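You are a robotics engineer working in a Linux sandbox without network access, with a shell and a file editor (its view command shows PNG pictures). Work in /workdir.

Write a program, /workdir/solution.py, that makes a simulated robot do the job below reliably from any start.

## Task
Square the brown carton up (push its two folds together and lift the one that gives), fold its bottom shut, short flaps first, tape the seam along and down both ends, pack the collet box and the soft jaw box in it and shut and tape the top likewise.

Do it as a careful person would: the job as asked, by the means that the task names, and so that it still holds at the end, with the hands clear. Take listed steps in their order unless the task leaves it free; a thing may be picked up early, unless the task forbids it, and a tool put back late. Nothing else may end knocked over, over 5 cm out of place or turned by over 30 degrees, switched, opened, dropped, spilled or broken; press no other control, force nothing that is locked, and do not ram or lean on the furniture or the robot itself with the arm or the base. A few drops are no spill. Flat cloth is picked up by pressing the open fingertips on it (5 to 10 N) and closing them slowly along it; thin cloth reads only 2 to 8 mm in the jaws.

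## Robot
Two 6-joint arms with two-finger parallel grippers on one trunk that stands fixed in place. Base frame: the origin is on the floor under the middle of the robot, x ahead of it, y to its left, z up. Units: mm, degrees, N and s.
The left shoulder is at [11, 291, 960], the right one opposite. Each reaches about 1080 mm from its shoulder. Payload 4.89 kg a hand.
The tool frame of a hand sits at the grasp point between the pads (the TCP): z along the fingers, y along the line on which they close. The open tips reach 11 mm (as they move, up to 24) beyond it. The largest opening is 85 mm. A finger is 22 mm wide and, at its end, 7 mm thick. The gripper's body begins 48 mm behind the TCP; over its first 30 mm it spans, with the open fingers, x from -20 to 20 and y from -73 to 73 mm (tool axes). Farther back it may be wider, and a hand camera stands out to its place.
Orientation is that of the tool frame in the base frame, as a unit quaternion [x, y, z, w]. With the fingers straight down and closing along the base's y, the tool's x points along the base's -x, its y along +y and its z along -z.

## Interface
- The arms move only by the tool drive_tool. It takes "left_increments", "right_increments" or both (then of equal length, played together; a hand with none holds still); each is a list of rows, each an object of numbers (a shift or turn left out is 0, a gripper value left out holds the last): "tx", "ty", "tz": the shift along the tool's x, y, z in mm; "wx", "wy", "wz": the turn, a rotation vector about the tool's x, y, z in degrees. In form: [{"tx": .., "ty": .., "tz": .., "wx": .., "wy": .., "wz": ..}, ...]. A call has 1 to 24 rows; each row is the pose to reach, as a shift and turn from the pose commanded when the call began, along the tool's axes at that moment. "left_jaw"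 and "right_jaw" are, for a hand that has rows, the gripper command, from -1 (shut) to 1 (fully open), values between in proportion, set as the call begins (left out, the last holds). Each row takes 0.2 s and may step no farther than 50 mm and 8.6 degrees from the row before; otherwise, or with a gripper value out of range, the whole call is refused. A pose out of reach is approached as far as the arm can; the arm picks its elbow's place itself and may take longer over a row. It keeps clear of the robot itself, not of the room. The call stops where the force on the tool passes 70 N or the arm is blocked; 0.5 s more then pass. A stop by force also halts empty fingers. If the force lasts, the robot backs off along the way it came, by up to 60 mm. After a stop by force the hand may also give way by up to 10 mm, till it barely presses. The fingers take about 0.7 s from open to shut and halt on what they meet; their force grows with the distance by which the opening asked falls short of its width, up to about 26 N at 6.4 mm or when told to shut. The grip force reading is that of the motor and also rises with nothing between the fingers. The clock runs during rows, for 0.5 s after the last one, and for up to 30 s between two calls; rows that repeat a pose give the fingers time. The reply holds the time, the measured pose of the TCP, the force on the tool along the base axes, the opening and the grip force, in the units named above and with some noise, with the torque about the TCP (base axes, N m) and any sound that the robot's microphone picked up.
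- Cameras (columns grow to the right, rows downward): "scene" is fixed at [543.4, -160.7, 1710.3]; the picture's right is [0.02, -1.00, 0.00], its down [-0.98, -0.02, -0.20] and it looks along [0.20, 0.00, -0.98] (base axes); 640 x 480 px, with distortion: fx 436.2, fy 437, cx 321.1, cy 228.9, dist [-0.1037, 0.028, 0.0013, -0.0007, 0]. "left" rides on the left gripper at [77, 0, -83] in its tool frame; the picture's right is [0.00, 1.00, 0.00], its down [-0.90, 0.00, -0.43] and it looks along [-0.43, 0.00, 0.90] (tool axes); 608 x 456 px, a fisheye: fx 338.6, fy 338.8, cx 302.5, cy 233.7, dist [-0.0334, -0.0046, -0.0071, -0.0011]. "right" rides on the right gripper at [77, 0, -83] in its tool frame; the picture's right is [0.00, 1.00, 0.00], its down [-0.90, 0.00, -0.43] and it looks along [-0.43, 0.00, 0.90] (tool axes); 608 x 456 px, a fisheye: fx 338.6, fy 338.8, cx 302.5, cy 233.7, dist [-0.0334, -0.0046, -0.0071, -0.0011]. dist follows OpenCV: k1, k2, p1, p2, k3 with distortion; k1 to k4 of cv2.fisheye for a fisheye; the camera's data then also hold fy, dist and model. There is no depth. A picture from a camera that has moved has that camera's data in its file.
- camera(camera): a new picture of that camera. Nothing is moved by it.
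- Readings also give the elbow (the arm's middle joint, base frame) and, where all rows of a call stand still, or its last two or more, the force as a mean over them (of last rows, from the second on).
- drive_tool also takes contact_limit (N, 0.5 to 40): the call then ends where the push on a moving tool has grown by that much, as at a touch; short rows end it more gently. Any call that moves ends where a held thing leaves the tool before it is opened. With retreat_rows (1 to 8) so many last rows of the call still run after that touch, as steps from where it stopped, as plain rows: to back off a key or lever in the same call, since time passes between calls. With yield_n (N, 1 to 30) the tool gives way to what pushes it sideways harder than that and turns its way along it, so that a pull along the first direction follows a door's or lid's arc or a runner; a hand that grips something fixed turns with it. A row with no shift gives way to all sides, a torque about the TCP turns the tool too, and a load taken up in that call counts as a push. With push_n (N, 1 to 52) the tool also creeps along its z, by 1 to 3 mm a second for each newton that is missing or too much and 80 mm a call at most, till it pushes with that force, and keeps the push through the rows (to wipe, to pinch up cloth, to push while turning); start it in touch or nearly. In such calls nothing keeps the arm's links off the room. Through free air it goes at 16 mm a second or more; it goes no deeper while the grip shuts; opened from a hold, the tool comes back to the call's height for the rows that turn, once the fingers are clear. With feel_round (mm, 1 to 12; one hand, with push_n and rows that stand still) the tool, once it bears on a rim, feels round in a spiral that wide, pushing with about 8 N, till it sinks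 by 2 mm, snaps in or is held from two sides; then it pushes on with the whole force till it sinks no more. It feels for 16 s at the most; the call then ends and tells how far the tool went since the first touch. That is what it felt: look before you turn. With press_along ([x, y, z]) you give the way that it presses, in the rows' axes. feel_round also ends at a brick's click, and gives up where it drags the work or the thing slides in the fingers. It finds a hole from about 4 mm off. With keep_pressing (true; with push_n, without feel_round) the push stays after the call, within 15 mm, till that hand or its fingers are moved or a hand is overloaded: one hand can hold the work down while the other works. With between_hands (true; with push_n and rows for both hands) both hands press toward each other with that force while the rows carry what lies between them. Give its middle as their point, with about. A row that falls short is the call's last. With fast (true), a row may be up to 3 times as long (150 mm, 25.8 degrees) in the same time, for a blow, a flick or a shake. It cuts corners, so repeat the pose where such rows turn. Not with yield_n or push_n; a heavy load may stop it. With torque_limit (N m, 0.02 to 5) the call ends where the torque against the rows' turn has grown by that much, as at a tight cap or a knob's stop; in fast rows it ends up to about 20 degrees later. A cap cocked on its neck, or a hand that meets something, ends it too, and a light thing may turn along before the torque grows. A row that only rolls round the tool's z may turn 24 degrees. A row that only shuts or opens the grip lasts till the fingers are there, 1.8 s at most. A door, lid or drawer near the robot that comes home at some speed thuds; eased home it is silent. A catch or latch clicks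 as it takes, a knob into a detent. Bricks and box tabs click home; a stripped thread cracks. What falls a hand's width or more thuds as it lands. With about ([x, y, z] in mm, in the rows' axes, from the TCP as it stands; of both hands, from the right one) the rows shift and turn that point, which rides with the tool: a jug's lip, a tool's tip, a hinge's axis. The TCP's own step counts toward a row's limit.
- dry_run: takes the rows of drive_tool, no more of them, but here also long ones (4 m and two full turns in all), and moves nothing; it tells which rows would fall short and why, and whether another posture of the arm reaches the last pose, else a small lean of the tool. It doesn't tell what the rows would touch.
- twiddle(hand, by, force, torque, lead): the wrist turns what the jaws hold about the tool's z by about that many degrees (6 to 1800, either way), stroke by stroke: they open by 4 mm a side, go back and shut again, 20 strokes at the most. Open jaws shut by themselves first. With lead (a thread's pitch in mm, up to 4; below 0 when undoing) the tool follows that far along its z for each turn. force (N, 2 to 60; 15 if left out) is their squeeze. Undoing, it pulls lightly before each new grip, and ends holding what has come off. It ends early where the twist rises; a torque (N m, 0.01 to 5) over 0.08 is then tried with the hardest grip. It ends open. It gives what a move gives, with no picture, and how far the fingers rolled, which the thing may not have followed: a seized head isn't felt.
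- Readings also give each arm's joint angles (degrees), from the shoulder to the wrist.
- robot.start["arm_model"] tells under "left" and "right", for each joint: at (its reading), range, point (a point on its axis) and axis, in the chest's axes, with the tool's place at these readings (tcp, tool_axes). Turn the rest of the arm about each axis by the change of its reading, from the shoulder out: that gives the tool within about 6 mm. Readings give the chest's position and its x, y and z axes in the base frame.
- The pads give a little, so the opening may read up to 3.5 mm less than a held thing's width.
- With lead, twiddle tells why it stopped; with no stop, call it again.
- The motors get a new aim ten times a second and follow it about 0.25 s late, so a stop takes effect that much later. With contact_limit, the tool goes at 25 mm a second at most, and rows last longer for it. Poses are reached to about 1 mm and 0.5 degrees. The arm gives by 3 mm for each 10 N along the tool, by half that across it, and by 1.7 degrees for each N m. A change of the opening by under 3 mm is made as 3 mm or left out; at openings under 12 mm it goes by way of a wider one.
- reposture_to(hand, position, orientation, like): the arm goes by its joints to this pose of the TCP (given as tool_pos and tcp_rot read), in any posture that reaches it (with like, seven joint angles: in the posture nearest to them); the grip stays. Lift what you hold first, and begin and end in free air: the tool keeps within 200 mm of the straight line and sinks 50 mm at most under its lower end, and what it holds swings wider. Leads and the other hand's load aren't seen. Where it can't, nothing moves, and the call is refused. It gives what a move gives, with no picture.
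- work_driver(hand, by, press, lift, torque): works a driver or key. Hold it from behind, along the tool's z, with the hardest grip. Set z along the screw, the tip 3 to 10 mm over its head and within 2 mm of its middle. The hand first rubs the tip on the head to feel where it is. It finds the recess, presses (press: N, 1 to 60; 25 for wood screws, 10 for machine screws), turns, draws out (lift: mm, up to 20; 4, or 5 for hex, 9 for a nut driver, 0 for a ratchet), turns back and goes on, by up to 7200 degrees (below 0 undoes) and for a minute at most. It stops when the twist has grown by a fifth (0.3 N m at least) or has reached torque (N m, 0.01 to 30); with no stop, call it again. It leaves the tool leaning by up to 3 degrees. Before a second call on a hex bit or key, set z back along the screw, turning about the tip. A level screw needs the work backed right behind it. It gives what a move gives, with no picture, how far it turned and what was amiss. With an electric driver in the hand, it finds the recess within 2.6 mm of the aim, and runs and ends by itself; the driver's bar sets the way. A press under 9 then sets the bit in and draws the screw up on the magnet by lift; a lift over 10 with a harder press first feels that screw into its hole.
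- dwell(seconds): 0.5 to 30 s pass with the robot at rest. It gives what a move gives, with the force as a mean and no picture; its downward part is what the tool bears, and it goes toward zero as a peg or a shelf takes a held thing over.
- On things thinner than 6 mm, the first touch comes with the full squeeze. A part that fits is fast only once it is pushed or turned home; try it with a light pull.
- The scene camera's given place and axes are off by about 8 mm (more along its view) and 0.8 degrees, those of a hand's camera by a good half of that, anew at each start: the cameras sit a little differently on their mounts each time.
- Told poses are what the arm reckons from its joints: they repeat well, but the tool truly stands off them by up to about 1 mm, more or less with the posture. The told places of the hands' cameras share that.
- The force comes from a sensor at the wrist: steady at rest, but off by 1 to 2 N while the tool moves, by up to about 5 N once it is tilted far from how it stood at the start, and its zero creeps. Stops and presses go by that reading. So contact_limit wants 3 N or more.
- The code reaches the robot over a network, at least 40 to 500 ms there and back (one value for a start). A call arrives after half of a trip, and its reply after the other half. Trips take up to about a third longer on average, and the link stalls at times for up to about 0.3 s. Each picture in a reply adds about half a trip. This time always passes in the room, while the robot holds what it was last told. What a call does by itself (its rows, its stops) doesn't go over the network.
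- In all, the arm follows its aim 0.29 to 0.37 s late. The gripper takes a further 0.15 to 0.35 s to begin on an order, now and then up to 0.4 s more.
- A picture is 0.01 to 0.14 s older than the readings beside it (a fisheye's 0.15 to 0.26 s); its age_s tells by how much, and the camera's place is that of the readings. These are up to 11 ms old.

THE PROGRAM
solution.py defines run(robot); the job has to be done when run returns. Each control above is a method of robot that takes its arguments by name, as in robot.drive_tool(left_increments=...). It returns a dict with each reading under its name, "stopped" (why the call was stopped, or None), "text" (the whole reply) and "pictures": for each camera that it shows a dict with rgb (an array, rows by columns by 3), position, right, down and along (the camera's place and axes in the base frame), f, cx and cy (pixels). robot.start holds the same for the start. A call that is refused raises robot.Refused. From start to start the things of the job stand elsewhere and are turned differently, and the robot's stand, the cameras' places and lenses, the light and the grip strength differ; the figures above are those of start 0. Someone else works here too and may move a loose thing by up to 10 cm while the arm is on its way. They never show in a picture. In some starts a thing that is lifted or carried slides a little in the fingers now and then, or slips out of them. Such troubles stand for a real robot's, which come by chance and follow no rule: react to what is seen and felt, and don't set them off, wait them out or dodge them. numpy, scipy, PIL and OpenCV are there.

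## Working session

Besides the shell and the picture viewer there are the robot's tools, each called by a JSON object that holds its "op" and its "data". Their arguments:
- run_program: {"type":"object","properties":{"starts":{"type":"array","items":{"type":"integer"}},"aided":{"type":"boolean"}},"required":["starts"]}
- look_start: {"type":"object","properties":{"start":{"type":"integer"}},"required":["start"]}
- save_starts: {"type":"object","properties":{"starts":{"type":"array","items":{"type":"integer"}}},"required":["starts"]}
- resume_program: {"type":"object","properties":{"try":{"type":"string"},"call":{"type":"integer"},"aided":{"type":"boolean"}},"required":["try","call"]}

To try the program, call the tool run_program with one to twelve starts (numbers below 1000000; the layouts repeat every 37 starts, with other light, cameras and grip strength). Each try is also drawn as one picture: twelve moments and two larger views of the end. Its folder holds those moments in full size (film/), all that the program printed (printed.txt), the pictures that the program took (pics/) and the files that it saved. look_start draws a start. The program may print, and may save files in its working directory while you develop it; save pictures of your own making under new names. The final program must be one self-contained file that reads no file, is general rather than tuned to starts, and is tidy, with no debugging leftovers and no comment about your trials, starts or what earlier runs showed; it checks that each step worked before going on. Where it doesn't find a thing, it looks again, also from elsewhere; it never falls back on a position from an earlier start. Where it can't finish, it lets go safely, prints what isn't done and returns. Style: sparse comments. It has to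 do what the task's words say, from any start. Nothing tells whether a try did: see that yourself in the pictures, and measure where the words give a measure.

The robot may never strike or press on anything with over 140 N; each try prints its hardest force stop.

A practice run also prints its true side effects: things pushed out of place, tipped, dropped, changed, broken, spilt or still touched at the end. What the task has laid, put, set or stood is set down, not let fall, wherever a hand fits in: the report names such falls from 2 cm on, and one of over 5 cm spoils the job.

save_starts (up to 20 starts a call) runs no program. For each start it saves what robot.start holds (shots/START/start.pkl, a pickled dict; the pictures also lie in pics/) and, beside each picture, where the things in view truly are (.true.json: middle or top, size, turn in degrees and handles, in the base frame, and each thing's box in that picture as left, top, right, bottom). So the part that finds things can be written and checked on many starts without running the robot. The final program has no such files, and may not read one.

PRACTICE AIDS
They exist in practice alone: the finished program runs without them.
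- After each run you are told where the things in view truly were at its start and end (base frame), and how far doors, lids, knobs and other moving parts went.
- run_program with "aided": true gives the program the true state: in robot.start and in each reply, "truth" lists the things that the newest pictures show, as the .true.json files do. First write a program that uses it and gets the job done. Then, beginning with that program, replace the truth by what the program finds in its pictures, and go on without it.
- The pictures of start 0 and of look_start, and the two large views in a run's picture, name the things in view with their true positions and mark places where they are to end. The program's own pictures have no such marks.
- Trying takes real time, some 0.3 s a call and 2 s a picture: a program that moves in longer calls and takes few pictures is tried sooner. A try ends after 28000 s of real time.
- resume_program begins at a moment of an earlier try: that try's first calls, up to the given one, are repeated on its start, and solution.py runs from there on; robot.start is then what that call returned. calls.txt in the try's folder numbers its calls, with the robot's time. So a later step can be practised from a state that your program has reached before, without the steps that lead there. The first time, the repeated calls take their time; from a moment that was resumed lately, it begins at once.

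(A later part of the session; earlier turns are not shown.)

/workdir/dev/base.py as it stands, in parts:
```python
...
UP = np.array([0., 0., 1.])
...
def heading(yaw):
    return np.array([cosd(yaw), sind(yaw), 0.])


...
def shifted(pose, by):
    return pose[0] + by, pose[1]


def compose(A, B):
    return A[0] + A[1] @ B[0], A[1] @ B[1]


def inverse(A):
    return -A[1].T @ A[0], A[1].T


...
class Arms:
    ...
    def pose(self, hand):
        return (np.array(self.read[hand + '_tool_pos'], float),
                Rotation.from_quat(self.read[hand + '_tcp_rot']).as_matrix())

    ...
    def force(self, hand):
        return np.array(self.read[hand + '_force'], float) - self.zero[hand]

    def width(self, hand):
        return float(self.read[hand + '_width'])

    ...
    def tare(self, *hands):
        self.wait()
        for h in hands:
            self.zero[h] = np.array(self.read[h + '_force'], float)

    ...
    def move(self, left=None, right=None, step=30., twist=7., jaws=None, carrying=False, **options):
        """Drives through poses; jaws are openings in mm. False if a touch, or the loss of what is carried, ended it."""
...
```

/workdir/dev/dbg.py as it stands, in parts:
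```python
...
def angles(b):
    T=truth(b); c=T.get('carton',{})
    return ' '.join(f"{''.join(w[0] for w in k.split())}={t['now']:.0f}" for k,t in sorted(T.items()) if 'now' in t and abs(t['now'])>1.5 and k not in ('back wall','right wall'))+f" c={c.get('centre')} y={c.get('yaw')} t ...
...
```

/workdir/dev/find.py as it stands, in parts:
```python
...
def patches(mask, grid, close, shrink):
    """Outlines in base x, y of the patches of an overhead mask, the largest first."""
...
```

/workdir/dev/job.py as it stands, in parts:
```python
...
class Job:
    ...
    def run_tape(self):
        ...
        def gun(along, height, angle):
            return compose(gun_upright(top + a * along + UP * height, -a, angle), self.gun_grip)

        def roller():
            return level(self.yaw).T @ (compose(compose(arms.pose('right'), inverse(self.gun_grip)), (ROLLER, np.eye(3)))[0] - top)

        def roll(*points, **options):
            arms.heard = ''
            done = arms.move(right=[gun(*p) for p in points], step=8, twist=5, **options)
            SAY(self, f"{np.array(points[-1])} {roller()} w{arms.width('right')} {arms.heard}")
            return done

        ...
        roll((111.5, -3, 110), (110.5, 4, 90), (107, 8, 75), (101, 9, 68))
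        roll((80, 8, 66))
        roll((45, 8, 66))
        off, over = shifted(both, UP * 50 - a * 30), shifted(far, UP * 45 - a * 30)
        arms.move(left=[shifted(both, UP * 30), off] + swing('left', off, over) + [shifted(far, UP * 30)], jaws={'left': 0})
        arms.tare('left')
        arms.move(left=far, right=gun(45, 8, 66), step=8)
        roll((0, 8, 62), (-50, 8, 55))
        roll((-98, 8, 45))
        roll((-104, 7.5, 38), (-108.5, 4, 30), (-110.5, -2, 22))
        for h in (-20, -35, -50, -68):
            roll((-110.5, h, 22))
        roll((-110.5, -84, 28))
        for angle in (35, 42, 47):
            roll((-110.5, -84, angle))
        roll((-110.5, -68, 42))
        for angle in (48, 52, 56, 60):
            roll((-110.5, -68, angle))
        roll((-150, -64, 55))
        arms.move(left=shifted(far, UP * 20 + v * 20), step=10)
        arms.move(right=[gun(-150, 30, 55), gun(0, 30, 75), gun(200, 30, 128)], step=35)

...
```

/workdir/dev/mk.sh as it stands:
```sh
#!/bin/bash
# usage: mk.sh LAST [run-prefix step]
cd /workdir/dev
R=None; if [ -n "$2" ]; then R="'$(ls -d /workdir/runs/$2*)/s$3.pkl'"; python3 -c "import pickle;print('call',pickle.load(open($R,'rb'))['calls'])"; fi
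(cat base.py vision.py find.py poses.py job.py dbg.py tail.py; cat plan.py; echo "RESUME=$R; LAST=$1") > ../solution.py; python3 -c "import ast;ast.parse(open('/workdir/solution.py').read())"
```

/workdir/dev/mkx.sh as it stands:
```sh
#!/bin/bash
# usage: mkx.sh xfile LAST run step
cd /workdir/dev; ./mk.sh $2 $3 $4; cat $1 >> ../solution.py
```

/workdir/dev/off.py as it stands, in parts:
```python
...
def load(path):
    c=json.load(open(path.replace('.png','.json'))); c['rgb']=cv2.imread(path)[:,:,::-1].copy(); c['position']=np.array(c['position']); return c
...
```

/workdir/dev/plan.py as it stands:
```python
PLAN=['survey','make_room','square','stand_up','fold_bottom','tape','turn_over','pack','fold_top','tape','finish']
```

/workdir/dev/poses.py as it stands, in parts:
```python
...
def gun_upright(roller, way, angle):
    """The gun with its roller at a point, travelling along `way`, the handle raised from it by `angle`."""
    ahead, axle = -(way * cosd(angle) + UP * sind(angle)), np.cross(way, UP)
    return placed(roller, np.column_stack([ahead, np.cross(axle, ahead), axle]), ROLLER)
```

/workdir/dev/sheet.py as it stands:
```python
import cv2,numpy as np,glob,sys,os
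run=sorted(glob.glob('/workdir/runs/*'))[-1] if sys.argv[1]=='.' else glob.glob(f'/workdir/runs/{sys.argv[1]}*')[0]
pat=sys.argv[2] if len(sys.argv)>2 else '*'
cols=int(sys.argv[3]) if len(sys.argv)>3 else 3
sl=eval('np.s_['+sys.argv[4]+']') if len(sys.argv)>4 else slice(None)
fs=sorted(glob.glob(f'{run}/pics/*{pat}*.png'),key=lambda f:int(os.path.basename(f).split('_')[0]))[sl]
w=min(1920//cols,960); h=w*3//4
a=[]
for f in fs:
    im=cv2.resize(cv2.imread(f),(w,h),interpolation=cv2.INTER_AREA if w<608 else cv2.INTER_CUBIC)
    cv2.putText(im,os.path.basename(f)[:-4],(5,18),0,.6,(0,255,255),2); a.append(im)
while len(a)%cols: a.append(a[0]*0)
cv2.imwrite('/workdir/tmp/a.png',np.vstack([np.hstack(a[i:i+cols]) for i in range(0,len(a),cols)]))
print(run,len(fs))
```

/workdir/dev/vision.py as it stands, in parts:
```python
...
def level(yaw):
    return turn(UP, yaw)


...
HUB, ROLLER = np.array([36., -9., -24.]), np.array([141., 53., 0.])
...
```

{"op": "resume_program", "data": {"try": "029_start21", "call": 152, "aided": true}}

```text
start 21: the program ran to its end; ended at 482 s after 74 calls; force stops 0; side effects: none; picture: runs/031_start21/film.png
truly, at the start (base frame, mm): brown carton middle [736.0, -145.0, 742.0], turned -18.0 degrees; collet box middle [632.0, 62.0, 758.0], turned 97.0 degrees; brown carton inside top [723.0, -188.0, 813.0], turned -18.0 degrees; soft jaw box middle [789.0, 63.0, 760.0], turned 143.0 degrees; brown carton left top flap middle [733.0, -58.0, 748.0], turned to 0.0 degrees (shut 90.0, open 0.0); brown carton left bottom flap middle [683.0, -215.0, 748.0], turned to 0.0 degrees (shut 90.0, open 0.0); brown carton front top flap middle [763.0, -63.0, 742.0], turned to 0.0 degrees (shut 90.0, open 0.0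); brown carton front bottom flap middle [710.0, -228.0, 742.0], turned to 0.0 degrees (shut 90.0, open 0.0); brown carton left wall middle [708.0, -136.0, 748.0], turned to 2.0 degrees (shut 90.0, open 0.0); leaflet middle [1026.0, 110.0, 873.0], turned -34.0 degrees; brown carton back bottom flap middle [843.0, -270.0, 751.0], turned to 0.0 degrees (shut 90.0, open 0.0); brown carton back top flap middle [896.0, -106.0, 751.0], turned to 0.0 degrees (shut 90.0, open 0.0); brown carton back wall middle [870.0, -188.0, 751.0], turned to 178.0 degrees (shut 90.0, open 0.0)
truly, at the end (base frame, mm): brown carton middle [631.0, -107.0, 861.0], turned -39.0 degrees; collet box middle [623.0, 247.0, 758.0], turned -135.0 degrees; brown carton inside top [677.0, -51.0, 906.0], turned -39.0 degrees; soft jaw box middle [740.0, 321.0, 760.0], turned -135.0 degrees; brown carton left bottom flap middle [627.0, -12.0, 908.0], turned to 91.0 degrees (shut 90.0, open 0.0); brown carton left wall middle [600.0, 11.0, 861.0], turned to 87.3 degrees (shut 90.0, open 0.0); brown carton right wall middle [758.0, -117.0, 861.0], turned to 87.3 degrees (shut 90.0, open 0.0); brown carton right bottom flap middle [731.0, -94.0, 908.0], turned to 90.1 degrees (shut 90.0, open 0.0); brown carton front bottom flap middle [654.0, -79.0, 912.0], turned to 90.4 degrees (shut 90.0, open 0.0); brown carton back bottom flap middle [704.0, -27.0, 912.0], turned to 90.3 degrees (shut 90.0, open 0.0); brown carton left top flap middle [600.0, 11.0, 779.0], turned to 0.0 degrees (shut 90.0, open 0.0); brown carton right top flap middle [758.0, -118.0, 779.0], turned to -0.0 degrees (shut 90.0, open 0.0); brown carton back wall middle [727.0, 1.0, 861.0], turned to 92.7 degrees (shut 90.0, open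 0.0); brown carton front top flap middle [631.0, -107.0, 775.0], turned to -0.0 degrees (shut 90.0, open 0.0); brown carton back top flap middle [726.0, 0.0, 775.0], turned to 1.1 degrees (shut 90.0, open 0.0); leaflet middle [1027.0, 114.0, 873.0], turned -35.0 degrees
truly, parts that move: brown carton left top flap turns from 90 (shut) to 0 (open) degrees: 0 at the start, 0 to 0 on the way, 0 at the end; brown carton left bottom flap turns from 90 (shut) to 0 (open) degrees: 0 at the start, 0 to 91.1 on the way, 91 at the end; brown carton front top flap turns from 90 (shut) to 0 (open) degrees: 0 at the start, -0.5 to 0.7 on the way, -0 at the end; brown carton front bottom flap turns from 90 (shut) to 0 (open) degrees: 0 at the start, 0 to 90.4 on the way, 90.4 at the end; brown carton left wall turns from 90 (shut) to 0 (open) degrees: 2 at the start, 2 to 87.5 on the way, 87.3 at the end; brown carton back bottom flap turns from 90 (shut) to 0 (open) degrees: 0 at the start, 0 to 90.4 on the way, 90.3 at the end; brown carton back top flap turns from 90 (shut) to 0 (open) degrees: 0 at the start, 0 to 1.7 on the way, 1.1 at the end; brown carton back wall turns from 90 (shut) to 0 (open) degrees: 178 at the start, 92.5 to 178 on the way, 92.7 at the end
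bbf=90 fbf=90 lbf=91 lw=87 rbf=90 c=[630, -107, 861] y=-39 t=90
  [-110.5  -35.    22. ] [-107.     1.6  -26.6] w27.9   t432 L [-1.8 -0.7 13.3] R [-2.7  1.6  7.5] bbf=90 fbf=90 lbf=91 lw=87 rbf=90 c=[630, -107, 861] y=-39 t=90
  [-110.5  -50.    22. ] [-105.7    0.8  -40.9] w30.3   t434 L [-1.8 -0.7 13.2] R [-2.4  2.1  7.9] bbf=90 fbf=90 lbf=91 lw=87 rbf=90 c=[630, -107, 861] y=-39 t=90
  [-110.5  -68.    22. ] [-105.1    0.9  -57.3] w33.3   t435 L [-1.8 -0.7 13.2] R [-2.3  1.9  8.2] bbf=90 fbf=90 lbf=91 lw=87 rbf=90 c=[630, -107, 861] y=-39 t=90
  [-110.5  -84.    28. ] [-104.7    0.2  -73.3] w37.1   t436 L [-1.6 -0.7 13.4] R [-3.6  1.6  9.4] bbf=90 fbf=90 lbf=91 lw=87 rbf=90 c=[630, -107, 861] y=-39 t=90
  [-110.5  -84.    35. ] [-103.7   -1.3  -73.9] w38.4   t437 L [-1.7 -0.2 13.1] R [-3.9  1.7  9.6] bbf=90 fbf=90 lbf=91 lw=87 rbf=90 c=[630, -107, 861] y=-39 t=90
  [-110.5  -84.    42. ] [-102.2   -1.6  -73.4] w39.4   t439 L [-1.8 -0.6 13. ] R [-3.   1.8 10.8] bbf=90 fbf=90 lbf=91 lw=87 rbf=90 c=[630, -107, 861] y=-39 t=90
  [-110.5  -84.    47. ] [-101.    -1.2  -73. ] w40.5   t440 L [-1.2 -0.5 13.1] R [-4.1  1.4 11.8] bbf=90 fbf=90 lbf=91 lw=87 rbf=90 c=[630, -107, 861] y=-39 t=90
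  [-110.5  -68.    42. ] [-107.8   -1.2  -65.4] w37.7   t441 L [-1.7 -0.8 13.3] R [-0.6  0.8  2.8] bbf=90 fbf=90 lbf=91 lw=87 rbf=90 c=[630, -107, 861] y=-39 t=90
  [-110.5  -68.    48. ] [-104.2   -1.6  -60.7] w37.7   t442 L [-1.7 -0.4 13.1] R [-3.1  1.3  8.1] bbf=90 fbf=90 lbf=91 lw=87 rbf=90 c=[630, -107, 861] y=-39 t=90
  [-110.5  -68.    52. ] [-101.5   -1.8  -58.3] w38.1   t444 L [-1.3 -0.5 13.1] R [-3.5  1.5 11.4] bbf=90 fbf=90 lbf=91 lw=87 rbf=90 c=[630, -107, 861] y=-39 t=90
  [-110.5  -68.    56. ] [-101.2   -1.8  -58.6] w39.1   t445 L [-1.3 -0.5 12.9] R [-2.7  1.6 12.4] bbf=90 fbf=90 lbf=91 lw=87 rbf=90 c=[630, -107, 861] y=-39 t=90
  [-110.5  -68.    60. ] [-99.3  -1.9 -58.2] w40.1   t446 L [-0.7 -0.4 12.7] R [-3.4  1.6 13.9] bbf=90 fbf=90 lbf=91 lw=87 rbf=90 c=[630, -107, 861] y=-39 t=90
  [-150  -64   55] [-145.7   -1.1  -60.7] w40.1   t448 L [-1.5 -0.4 13.1] R [-0.6  0.7  4.6] bbf=90 fbf=90 lbf=91 lw=87 rbf=90 c=[630, -107, 861] y=-39 t=90
  MSG t 454.2 heard snap
  laid [ 0.4 -0.8  0.5] t464 L [ 0.5 -0.1 -0.2] R [-0.2  3.2 -0.1] bbf=90 fbf=90 lbf=91 lw=87 rbf=90 c=[631, -107, 861] y=-39 t=90
carton t481 [679.2 -53.5 -39.2  86.5  88.6  90.   81.2  90. ] 112 0.05 | true [679. -53.] bbf=90 fbf=90 lbf=91 lw=87 rbf=90 c=[631, -107, 861] y=-39 t=90
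== end call 226
```

```bash
cd /workdir; cut -c1-130 runs/031_start21/printed.txt | head -32; python3 dev/sheet.py 031 '*' 2 -2:; ls runs/031_start21/film
```

```text
== 5 tape call 152
gun t328 [1116.5 -391.8   53.9] [1117.0, -392.0, 769.0] 54.0 
gun t356 [1067.4 -392.7   29.4] [1067.0, -393.0, 769.0] 30.0 
grip t379 [-43.   27.6   1.1   2.5] 36 0.0 
carton t382 [680.8 -55.2 -40.2  86.7  51.2  90.2  51.2  89.4] 149 0.06 | true [679.5 -53.5] bbf=52 fbf=51 lbf=91 lw=88 rbf=89 c=[6
  [104 -70 135] [111.6   0.  -70.4] w22.1   t393 L [-2.4 -0.2  6.9] R [-0.8 -0.5  0.1] bbf=83 fbf=84 lbf=91 lw=87 rbf=90 c=[630, -
  [110.5 -55.  135. ] [113.2  -0.7 -58.3] w22.1   t396 L [-5.2  0.  13. ] R [ 3.1 -0.8 -0.8] bbf=90 fbf=90 lbf=91 lw=87 rbf=90 c=[
  [110.5 -40.  135. ] [113.4  -0.1 -43.6] w22.1   t397 L [-5.1  0.1 12.9] R [ 3.2 -1.1 -0.6] bbf=90 fbf=90 lbf=91 lw=87 rbf=90 c=[
  [110.5 -25.  135. ] [113.3   0.1 -28.7] w22.1  rip t398 L [-4.8  0.1 12.7] R [ 3.6 -0.7 -1.1] bbf=90 fbf=90 lbf=91 lw=87 rbf=90 
  [110.5 -10.  135. ] [113.3  -0.  -13.3] w22.1  rip t399 L [-5.1  0.4 12.9] R [ 2.9 -0.5 -0.8] bbf=90 fbf=90 lbf=91 lw=87 rbf=90 
  [101   9  68] [103.3  -0.7  10. ] w22.1  rip  t407 L [-4.2  0.4 12.5] R [2.1 1.2 0.1] bbf=90 fbf=90 lbf=91 lw=87 rbf=90 c=[630, 
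  [80  8 66] [83.9  0.7 13.1] w22.1  rip t408 L [-3.6  0.4 12.6] R [0.2 1.  8.3] bbf=90 fbf=90 lbf=91 lw=87 rbf=90 c=[630, -107, 8
  [45  8 66] [48.4  0.1 13.2] w22.1  rip t410 L [-3.4  0.3 12.3] R [0.4 1.4 7.6] bbf=90 fbf=90 lbf=91 lw=87 rbf=90 c=[630, -107, 8
  STOP t 411.8 stopped in row 3 (left hand): the held thing left the tool; the commanded pose is now the 
  MSG t 423.9 heard rip, rip, rip
  [-50   8  55] [-46.4  -0.1  11.8] w22.1  rip, rip, rip t424 L [-1.9 -0.8 13.4] R [-0.   1.4  6.1] bbf=90 fbf=90 lbf=91 lw=87 rbf
  MSG t 426.6 heard rip, rip
  [-98   8  45] [-94.7   0.8  10.8] w22.1  rip, rip t427 L [-2.1 -0.6 13.6] R [-0.6  0.8  4.3] bbf=90 fbf=90 lbf=91 lw=87 rbf=90 c
  [-110.5   -2.    22. ] [-107.3   -0.1    4. ] w22.8   t430 L [-1.9 -0.5 13.1] R [-2.6  1.5  5.3] bbf=90 fbf=90 lbf=91 lw=87 rbf=
  [-110.5  -20.    22. ] [-107.2    1.3  -11.9] w25.5   t431 L [-1.7 -0.6 13.4] R [-2.5  1.6  7.2] bbf=90 fbf=90 lbf=91 lw=87 rbf=
  [-110.5  -35.    22. ] [-107.     1.6  -26.6] w27.9   t432 L [-1.8 -0.7 13.3] R [-2.7  1.6  7.5] bbf=90 fbf=90 lbf=91 lw=87 rbf=
  [-110.5  -50.    22. ] [-105.7    0.8  -40.9] w30.3   t434 L [-1.8 -0.7 13.2] R [-2.4  2.1  7.9] bbf=90 fbf=90 lbf=91 lw=87 rbf=
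  [-110.5  -68.    22. ] [-105.1    0.9  -57.3] w33.3   t435 L [-1.8 -0.7 13.2] R [-2.3  1.9  8.2] bbf=90 fbf=90 lbf=91 lw=87 rbf=
  [-110.5  -84.    28. ] [-104.7    0.2  -73.3] w37.1   t436 L [-1.6 -0.7 13.4] R [-3.6  1.6  9.4] bbf=90 fbf=90 lbf=91 lw=87 rbf=
  [-110.5  -84.    35. ] [-103.7   -1.3  -73.9] w38.4   t437 L [-1.7 -0.2 13.1] R [-3.9  1.7  9.6] bbf=90 fbf=90 lbf=91 lw=87 rbf=
  [-110.5  -84.    42. ] [-102.2   -1.6  -73.4] w39.4   t439 L [-1.8 -0.6 13. ] R [-3.   1.8 10.8] bbf=90 fbf=90 lbf=91 lw=87 rbf=
  [-110.5  -84.    47. ] [-101.    -1.2  -73. ] w40.5   t440 L [-1.2 -0.5 13.1] R [-4.1  1.4 11.8] bbf=90 fbf=90 lbf=91 lw=87 rbf=
  [-110.5  -68.    42. ] [-107.8   -1.2  -65.4] w37.7   t441 L [-1.7 -0.8 13.3] R [-0.6  0.8  2.8] bbf=90 fbf=90 lbf=91 lw=87 rbf=
  [-110.5  -68.    48. ] [-104.2   -1.6  -60.7] w37.7   t442 L [-1.7 -0.4 13.1] R [-3.1  1.3  8.1] bbf=90 fbf=90 lbf=91 lw=87 rbf=
  [-110.5  -68.    52. ] [-101.5   -1.8  -58.3] w38.1   t444 L [-1.3 -0.5 13.1] R [-3.5  1.5 11.4] bbf=90 fbf=90 lbf=91 lw=87 rbf=
  [-110.5  -68.    56. ] [-101.2   -1.8  -58.6] w39.1   t445 L [-1.3 -0.5 12.9] R [-2.7  1.6 12.4] bbf=90 fbf=90 lbf=91 lw=87 rbf=
  [-110.5  -68.    60. ] [-99.3  -1.9 -58.2] w40.1   t446 L [-0.7 -0.4 12.7] R [-3.4  1.6 13.9] bbf=90 fbf=90 lbf=91 lw=87 rbf=90 
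/workdir/runs/031_start21 2
00_321s.png
01_338s.png
02_338s.png
03_362s.png
04_382s.png
05_405s.png
06_405s.png
07_427s.png
08_449s.png
09_473s.png
10_473s.png
11_482s.png
```

View /workdir/tmp/a.png

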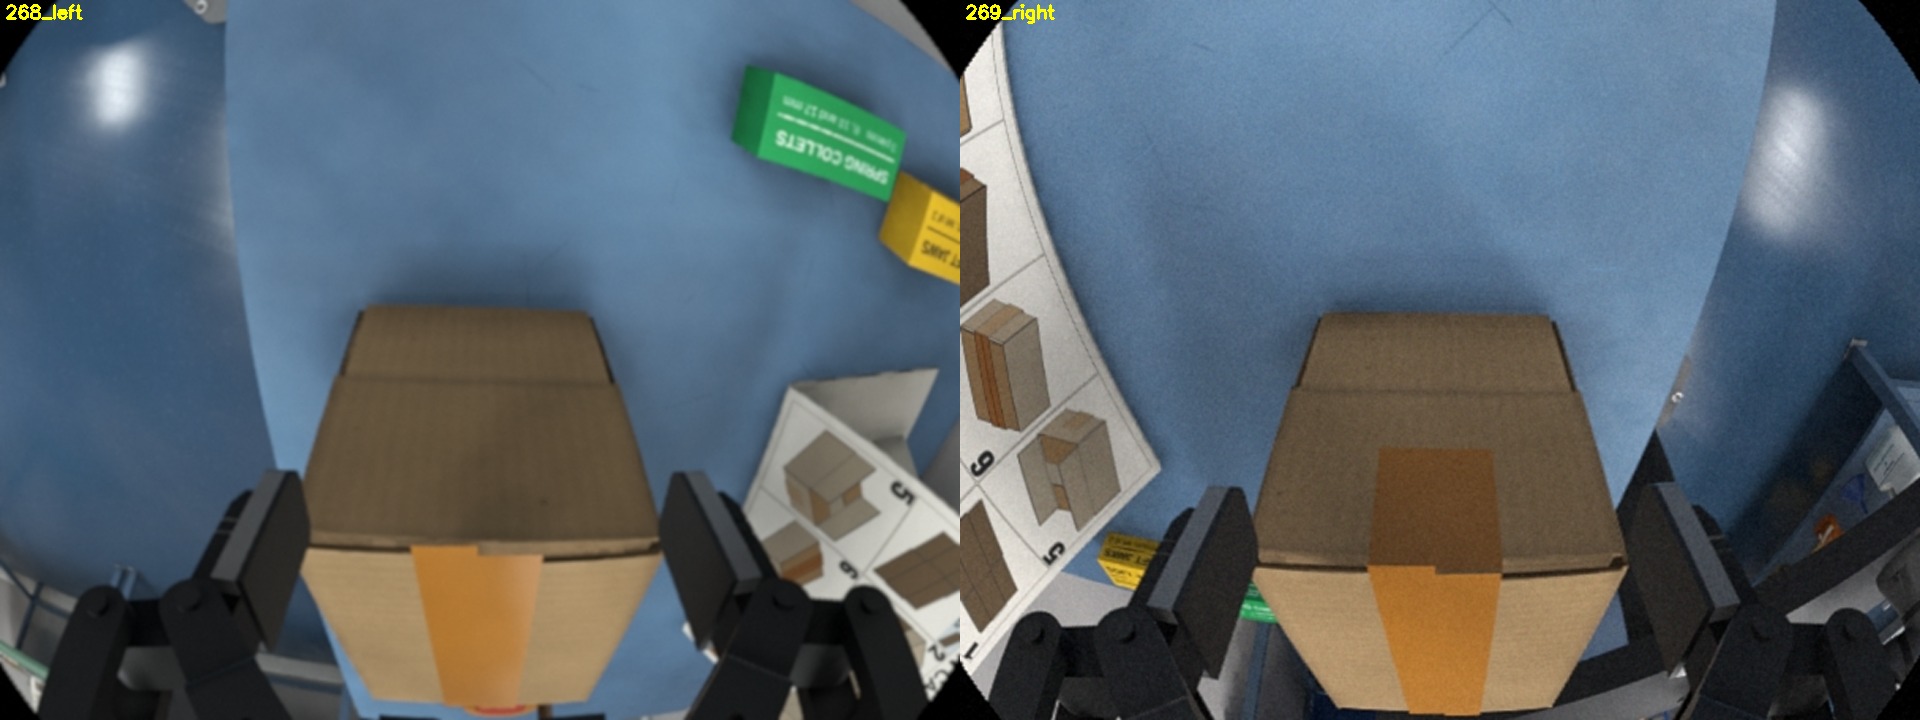

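View /workdir/runs/031_start21/film.png

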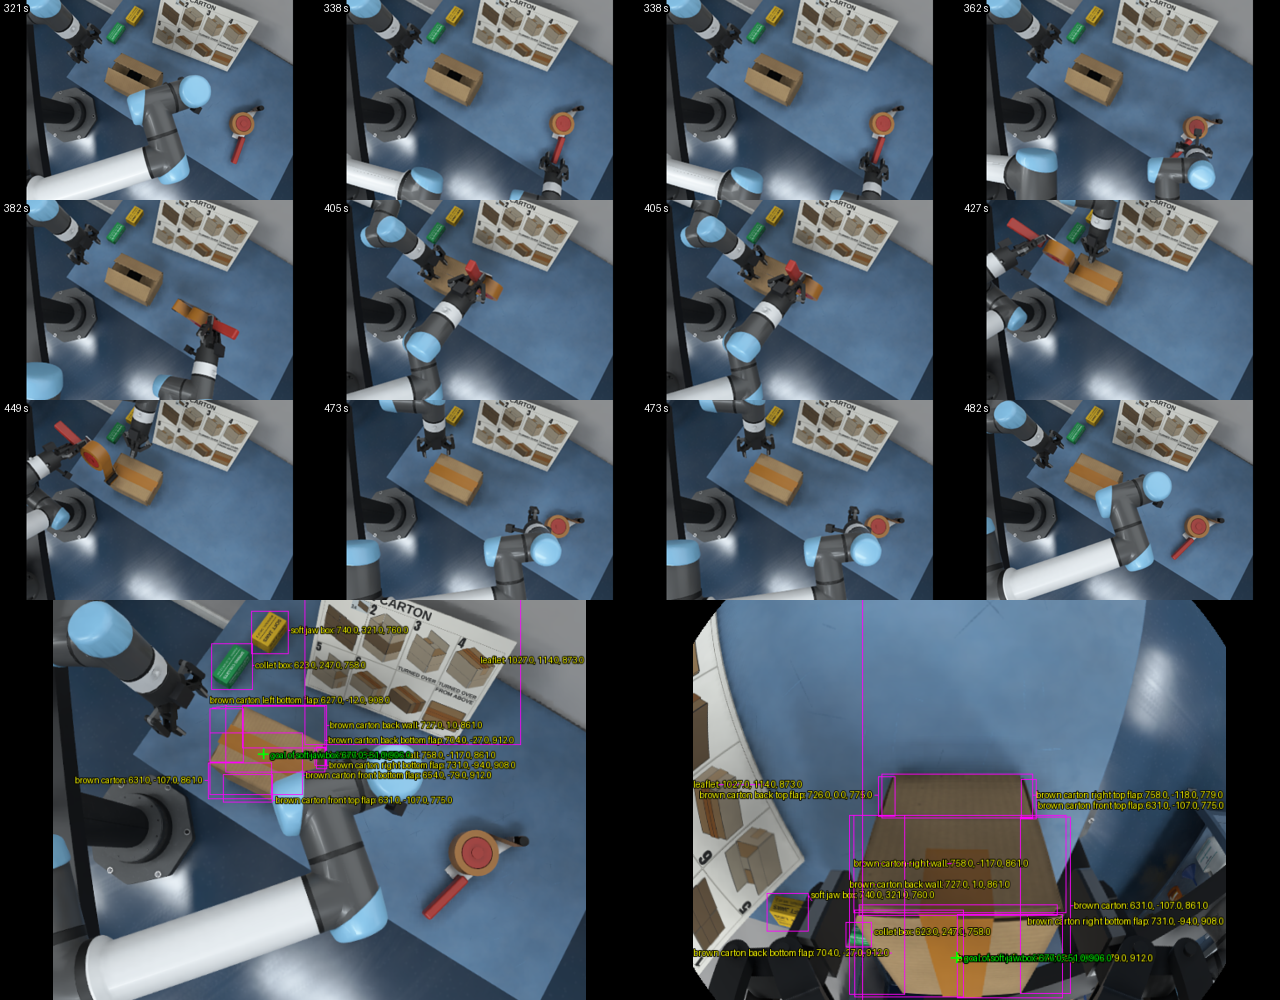

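```bash
cd /workdir/dev
python3 - <<'E'
s=open('job.py').read()
old=s[s.index("        roll((-98, 8, 45))"):s.index("        roll((-150, -64, 55))")]
new='''        roll((-100, 9, 45))
        roll((-115, 9, 40), (-124, 2, 32), (-124, -7, 24))
        arms.tare('right')
        roll((-104, -7, 24), contact_limit=4)
        top = top + a * (roller()[0] + 114)
        arms.move(left=far, right=gun(-110.5, -7, 24), step=3)
        for h in (-20, -35, -45, -55, -68):
            roll((-110.5, h, 24))
        for angle in (32, 38, 43, 48, 52, 56, 60):
            roll((-110.5, -68, angle))
            if 'snap' in arms.heard:
                break
'''
s=s.replace(old,new)
open('job.py','w').write(s)
E
./mk.sh 7 029 5
```

```text
call 152
```

{"op": "resume_program", "data": {"try": "029_start21", "call": 152, "aided": true}}

```text
start 21: the program ran to its end; ended at 582 s after 127 calls; force stops 0; side effects: none; picture: runs/032_start21/film.png
truly, at the start (base frame, mm): brown carton middle [736.0, -145.0, 742.0], turned -18.0 degrees; collet box middle [632.0, 62.0, 758.0], turned 97.0 degrees; brown carton inside top [723.0, -188.0, 813.0], turned -18.0 degrees; soft jaw box middle [789.0, 63.0, 760.0], turned 143.0 degrees; brown carton left top flap middle [733.0, -58.0, 748.0], turned to 0.0 degrees (shut 90.0, open 0.0); brown carton left bottom flap middle [683.0, -215.0, 748.0], turned to 0.0 degrees (shut 90.0, open 0.0); brown carton front top flap middle [763.0, -63.0, 742.0], turned to 0.0 degrees (shut 90.0, open 0.0); brown carton front bottom flap middle [710.0, -228.0, 742.0], turned to 0.0 degrees (shut 90.0, open 0.0); brown carton left wall middle [708.0, -136.0, 748.0], turned to 2.0 degrees (shut 90.0, open 0.0); leaflet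 middle [1026.0, 110.0, 873.0], turned -34.0 degrees; brown carton back bottom flap middle [843.0, -270.0, 751.0], turned to 0.0 degrees (shut 90.0, open 0.0); brown carton back top flap middle [896.0, -106.0, 751.0], turned to 0.0 degrees (shut 90.0, open 0.0); brown carton back wall middle [870.0, -188.0, 751.0], turned to 178.0 degrees (shut 90.0, open 0.0)
truly, at the end (base frame, mm): brown carton middle [720.0, -6.0, 792.0], turned -45.0 degrees; collet box middle [623.0, 247.0, 758.0], turned -135.0 degrees; brown carton inside top [670.0, -57.0, 748.0], turned -45.0 degrees; soft jaw box middle [740.0, 321.0, 760.0], turned -135.0 degrees; brown carton left top flap middle [599.0, 13.0, 875.0], turned to 0.0 degrees (shut 90.0, open 0.0); brown carton right top flap middle [744.0, -131.0, 875.0], turned to -0.0 degrees (shut 90.0, open 0.0); brown carton right wall middle [743.0, -131.0, 792.0], turned to 87.6 degrees (shut 90.0, open 0.0); brown carton left wall middle [599.0, 13.0, 792.0], turned to 87.6 degrees (shut 90.0, open 0.0); brown carton front top flap middle [720.0, -6.0, 879.0], turned to 0.8 degrees (shut 90.0, open 0.0); brown carton back top flap middle [623.0, -111.0, 879.0], turned to 0.8 degrees (shut 90.0, open 0.0); brown carton left bottom flap middle [626.0, -11.0, 746.0], turned to 89.8 degrees (shut 90.0, open 0.0); brown carton right bottom flap middle [717.0, -107.0, 746.0], turned to 89.8 degrees (shut 90.0, open 0.0); brown carton back wall middle [623.0, -111.0, 792.0], turned to 92.4 degrees (shut 90.0, open 0.0); brown carton front bottom flap middle [695.0, -31.0, 742.0], turned to 90.2 degrees (shut 90.0, open 0.0); brown carton back bottom flap middle [648.0, -86.0, 742.0], turned to 90.0 degrees (shut 90.0, open 0.0); leaflet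 middle [1027.0, 114.0, 873.0], turned -35.0 degrees
truly, parts that move: brown carton left top flap turns from 90 (shut) to 0 (open) degrees: 0 at the start, 0 to 0 on the way, 0 at the end; brown carton left bottom flap turns from 90 (shut) to 0 (open) degrees: 0 at the start, 0 to 91.1 on the way, 89.8 at the end; brown carton front top flap turns from 90 (shut) to 0 (open) degrees: 0 at the start, -0.2 to 0.8 on the way, 0.8 at the end; brown carton front bottom flap turns from 90 (shut) to 0 (open) degrees: 0 at the start, 0 to 90.4 on the way, 90.2 at the end; brown carton left wall turns from 90 (shut) to 0 (open) degrees: 2 at the start, 2 to 87.6 on the way, 87.6 at the end; brown carton back bottom flap turns from 90 (shut) to 0 (open) degrees: 0 at the start, 0 to 90.4 on the way, 90 at the end; brown carton back top flap turns from 90 (shut) to 0 (open) degrees: 0 at the start, 0 to 1.8 on the way, 0.8 at the end; brown carton back wall turns from 90 (shut) to 0 (open) degrees: 178 at the start, 92.4 to 178 on the way, 92.4 at the end
 lw=88 rbf=90 c=[646, -111, 863] y=-34 t=90
  carried t495 L [-13.9   5.7  -1.2] R [11.6 -4.5  0.4] bbf=90 fbf=90 lbf=91 lw=88 rbf=90 c=[604, -79, 870] y=-71 t=90
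  down t496 L [-13.5   5.9   2.6] R [13.  -5.8  1.8] bbf=90 fbf=90 lbf=91 lw=88 rbf=90 c=[604, -79, 863] y=-71 t=90
  STOP t 497.2 stopped in row 3 (left hand): the held thing left the tool; the commanded pose is now the 
carton t503 [670.7 -57.2 -71.4  86.8  91.   90.   86.1  90. ] 94 0.09 | true [672.  -57.5] bbf=90 fbf=90 lbf=91 lw=88 rbf=90 c=[603, -77, 861] y=-71 t=90
  pinched t512 L [-13.7  -2.1   0.1] R [13.   1.9  1.3] bbf=90 fbf=90 lbf=91 lw=88 rbf=90 c=[603, -78, 862] y=-71 t=90
  carried t521 L [-14.6  -0.5  -0.1] R [15.4  4.6 -2.1] bbf=90 fbf=90 lbf=90 lw=88 rbf=90 c=[673, -56, 892] y=-71 t=179
  down t523 L [-16.4  -0.7   2.8] R [13.4  4.2  4.4] bbf=90 fbf=90 lbf=90 lw=88 rbf=90 c=[673, -55, 885] y=-71 t=180
  STOP t 524.0 stopped in row 4 (left hand): the held thing left the tool; the commanded pose is now the 
carton t531 [672.5 -57.8 -71.6  92.8  -2.4   1.8   0.5   1.7] 108 0.08 | true [674.  -57.5] bbf=90 fbf=90 lbf=90 lw=88 rbf=90 c=[673, -55, 885] y=-71 t=180
  pinched t541 L [-16.1   2.5   2.6] R [14.9 -2.1 -0.6] bbf=90 fbf=90 lbf=90 lw=88 rbf=90 c=[673, -55, 886] y=-72 t=179
  carried t551 L [-16.4   2.7  -2.9] R [17.6  0.1  0.2] bbf=90 fbf=90 lbf=90 lw=88 rbf=90 c=[741, -34, 799] y=-73 t=90
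  down t552 L [-15.6   2.5   2.7] R [17.6 -0.5  3.6] bbf=90 fbf=90 lbf=90 lw=88 rbf=90 c=[742, -34, 792] y=-73 t=90
  STOP t 553.4 stopped in row 4 (left hand): the held thing left the tool; the commanded pose is now the 
carton t561 [673.8 -56.9 -73.4  92.4   0.2  -4.2   2.7   1.7] 80 0.0 | true [673. -57.] bbf=90 fbf=90 lbf=90 lw=88 rbf=90 c=[741, -33, 792] y=-73 t=90
  pinched t569 L [-12.7   3.4   0.5] R [12.8 -3.7 -1.7] bbf=90 fbf=90 lbf=90 lw=88 rbf=90 c=[742, -35, 793] y=-74 t=90
  carried t571 L [-12.7  -3.3  -0.1] R [14.3  3.6 -1.5] bbf=90 fbf=90 lbf=90 lw=88 rbf=90 c=[722, -7, 801] y=-46 t=90
  STOP t 572.5 stopped in row 3 (right hand): the held thing left the tool; the commanded pose is now the
  down t574 L [-16.   -4.2   1. ] R [17.5  4.1 -2.4] bbf=90 fbf=90 lbf=90 lw=88 rbf=90 c=[722, -8, 792] y=-46 t=90
  STOP t 574.8 stopped in row 3 (left hand): the held thing left the tool; the commanded pose is now the 
carton t582 [670.9 -59.4 -45.2  92.2   1.9   1.1   1.    1.7] 96 0.02 | true [671. -59.] bbf=90 fbf=90 lbf=90 lw=88 rbf=90 c=[720, -6, 792] y=-45 t=90
== end call 279
```

```bash
cd /workdir; cut -c1-130 runs/032_start21/printed.txt | sed -n 14,40p; python3 dev/sheet.py 032 '*' 2 4:6
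```

```text
  STOP t 412.6 stopped in row 3 (left hand): the held thing left the tool; the commanded pose is now the 
  MSG t 424.7 heard rip, rip, rip
  [-50   8  55] [-45.5  -0.   11.8] w22.4  rip, rip, rip t425 L [-2.2 -0.6 12.3] R [-0.2  1.4  6.3] bbf=90 fbf=90 lbf=91 lw=87 rbf
  MSG t 427.4 heard rip, rip
  [-100    9   45] [-97.2  -0.4  11. ] w22.4  rip, rip t427 L [-2.3 -0.7 12.3] R [-0.3  1.6  2.9] bbf=90 fbf=90 lbf=91 lw=87 rbf=9
  [-124   -7   24] [-124.2   -0.2   -8. ] w22.1   t431 L [-2.5 -0.6 12.5] R [-1.5  1.3 -2.2] bbf=90 fbf=90 lbf=91 lw=87 rbf=90 c=[
  [-104   -7   24] [-117.6   -0.3   -9.2] w22.1  rip t433 L [0.3 0.3 1.8] R [-0.6  0.1 -0.1] bbf=90 fbf=90 lbf=91 lw=87 rbf=90 c=[
  [-110.5  -20.    24. ] [-112.8    0.2  -19.1] w22.1  rip t436 L [ 1.8 -0.2 13.3] R [-4.1  0.2  1.2] bbf=90 fbf=90 lbf=91 lw=87 r
  [-110.5  -35.    24. ] [-112.8    0.7  -33.7] w22.1   t437 L [ 1.9 -0.6 12.9] R [-4.3  0.1  1.8] bbf=90 fbf=90 lbf=91 lw=87 rbf=
  [-110.5  -45.    24. ] [-112.8   -0.1  -44.1] w22.1  rip t438 L [ 2.2 -0.5 12.9] R [-5.5  0.3  2.1] bbf=90 fbf=90 lbf=91 lw=87 r
  [-110.5  -55.    24. ] [-112.9    0.6  -53.8] w22.1   t439 L [ 2.1 -0.5 13.1] R [-4.3  0.4  0.8] bbf=90 fbf=90 lbf=91 lw=87 rbf=
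  [-110.5  -68.    24. ] [-112.8    0.6  -66.6] w22.1   t440 L [ 1.9 -0.2 13.3] R [-5.1  0.5  1.6] bbf=90 fbf=90 lbf=91 lw=87 rbf=
  [-110.5  -68.    32. ] [-113.1    0.7  -68.3] w22.1   t442 L [ 1.9 -0.4 13.2] R [-4.5  0.2 -0.3] bbf=90 fbf=90 lbf=91 lw=87 rbf=
  [-110.5  -68.    38. ] [-113.1    0.3  -67.9] w22.1   t443 L [ 1.6 -0.3 13.1] R [-3.2  0.5 -0.2] bbf=90 fbf=90 lbf=91 lw=87 rbf=
  [-110.5  -68.    43. ] [-112.9    0.3  -67.9] w22.1   t444 L [ 1.9 -0.2 12.7] R [-3.9  0.3  0. ] bbf=90 fbf=90 lbf=91 lw=87 rbf=
  [-110.5  -68.    48. ] [-113.     0.3  -67. ] w22.1   t446 L [ 1.9 -0.2 13.1] R [-5.3  0.6  0.7] bbf=90 fbf=90 lbf=91 lw=87 rbf=
  [-110.5  -68.    52. ] [-116.6    1.4  -65.6] w22.4   t447 L [ 3.9 -0.4 12.4] R [-10.7   0.7   4.7] bbf=90 fbf=90 lbf=91 lw=87 r
  [-110.5  -68.    56. ] [-118.5    1.7  -63.5] w22.4   t448 L [ 5.7 -0.1 12.3] R [-13.3  -0.7   9.2] bbf=90 fbf=90 lbf=91 lw=88 r
  [-110.5  -68.    60. ] [-118.7    2.2  -62.4] w22.8   t449 L [ 6.1 -0.1 12.1] R [-14.3  -0.4  10.9] bbf=90 fbf=90 lbf=91 lw=88 r
  [-150  -64   55] [-150.     0.5  -62.8] w22.1   t451 L [ 3.9 -0.4 13. ] R [ 0.9  0.5 -0.3] bbf=90 fbf=90 lbf=91 lw=88 rbf=90 c=[
  MSG t 457.5 heard snap, rip, snap
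  laid [1.1 0.7 1.1] t468 L [ 0.4 -0.6 -0.3] R [1.9 2.5 0.6] bbf=90 btf=2 fbf=90 lbf=91 lw=88 rbf=90 c=[645, -109, 861] y=-35 t=90
carton t484 [688.8 -52.1 -35.1  86.2  88.7  90.   89.1  90. ] 123 0.05 | true [689. -52.] bbf=90 btf=2 fbf=90 lbf=91 lw=88 rbf=90 
== 6 turn_over call 228
  pinched t492 L [-14.8  -4.4   1.1] R [14.9  4.9 -0.3] bbf=90 fbf=90 lbf=91 lw=88 rbf=90 c=[646, -111, 863] y=-34 t=90
  carried t495 L [-13.9   5.7  -1.2] R [11.6 -4.5  0.4] bbf=90 fbf=90 lbf=91 lw=88 rbf=90 c=[604, -79, 870] y=-71 t=90
  down t496 L [-13.5   5.9   2.6] R [13.  -5.8  1.8] bbf=90 fbf=90 lbf=91 lw=88 rbf=90 c=[604, -79, 863] y=-71 t=90
/workdir/runs/032_start21 2
```

View /workdir/tmp/a.png

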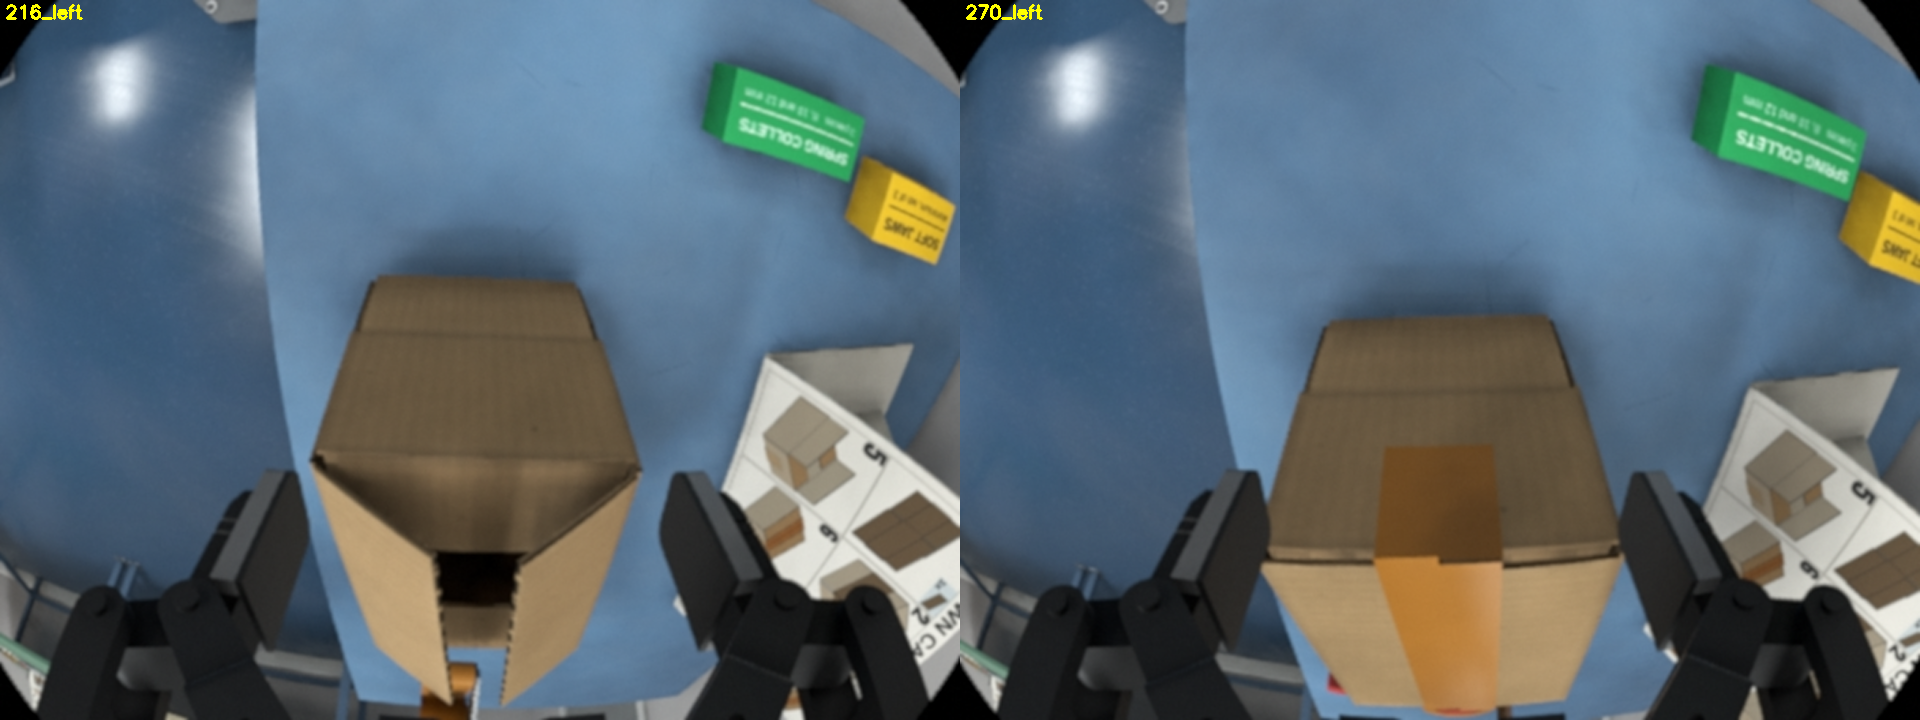

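```bash
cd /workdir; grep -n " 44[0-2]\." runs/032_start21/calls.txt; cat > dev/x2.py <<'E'
def probe(robot,seq):
    import pickle
    job=Job(robot); arms=job.arms
    st=pickle.load(open('/workdir/runs/032_start21/s6.pkl','rb')); G=st['gun_grip']; yaw=-40.2; job.yaw=yaw; a=heading(yaw)
    def rol(): return compose(compose(arms.pose('right'),inverse(G)),(ROLLER,np.eye(3)))[0]
    top=rol()-level(yaw)@[-112.8,.6,-66.6]
    arms.aim['left']=shifted(arms.aim['left'],-UP*0)
    arms.zero['right']=np.array(arms.read['right_force'])-level(yaw)@[-5,.5,1.6]
    print(arms.read['text'][:600])
    for p in seq:
        arms.heard=''
        arms.move(right=compose(gun_upright(top+a*p[0]+UP*p[1],-a,p[2]),G),step=8,twist=5)
        print(p,level(yaw).T@(rol()-top),level(yaw).T@arms.force('right'),arms.width('right'),arms.heard,angles(arms)[-32:])
def run(robot):
    probe(robot,[(-110.5,-76,24),(-110.5,-84,24),(-110.5,-84,32),(-110.5,-84,38),(-110.5,-84,42),(-110.5,-84,45),(-118,-84,47),(-126,-84,50),(-135,-84,55),(-145,-84,60),(-155,-84,68),(-165,-84,75),(-175,-84,85),
       (-175,-60,75),(-175,-30,65),(-175,0,55),(-175,40,55),(-130,50,55),(-90,50,60),(-50,50,65),(0,50,75),(50,50,85),(100,50,95),(150,50,110)])
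E
cd dev; ./mkx.sh x2.py 7 032 6
```

```text
207:207 440.1 s drive_tool
208:208 441.6 s drive_tool
call 228
```

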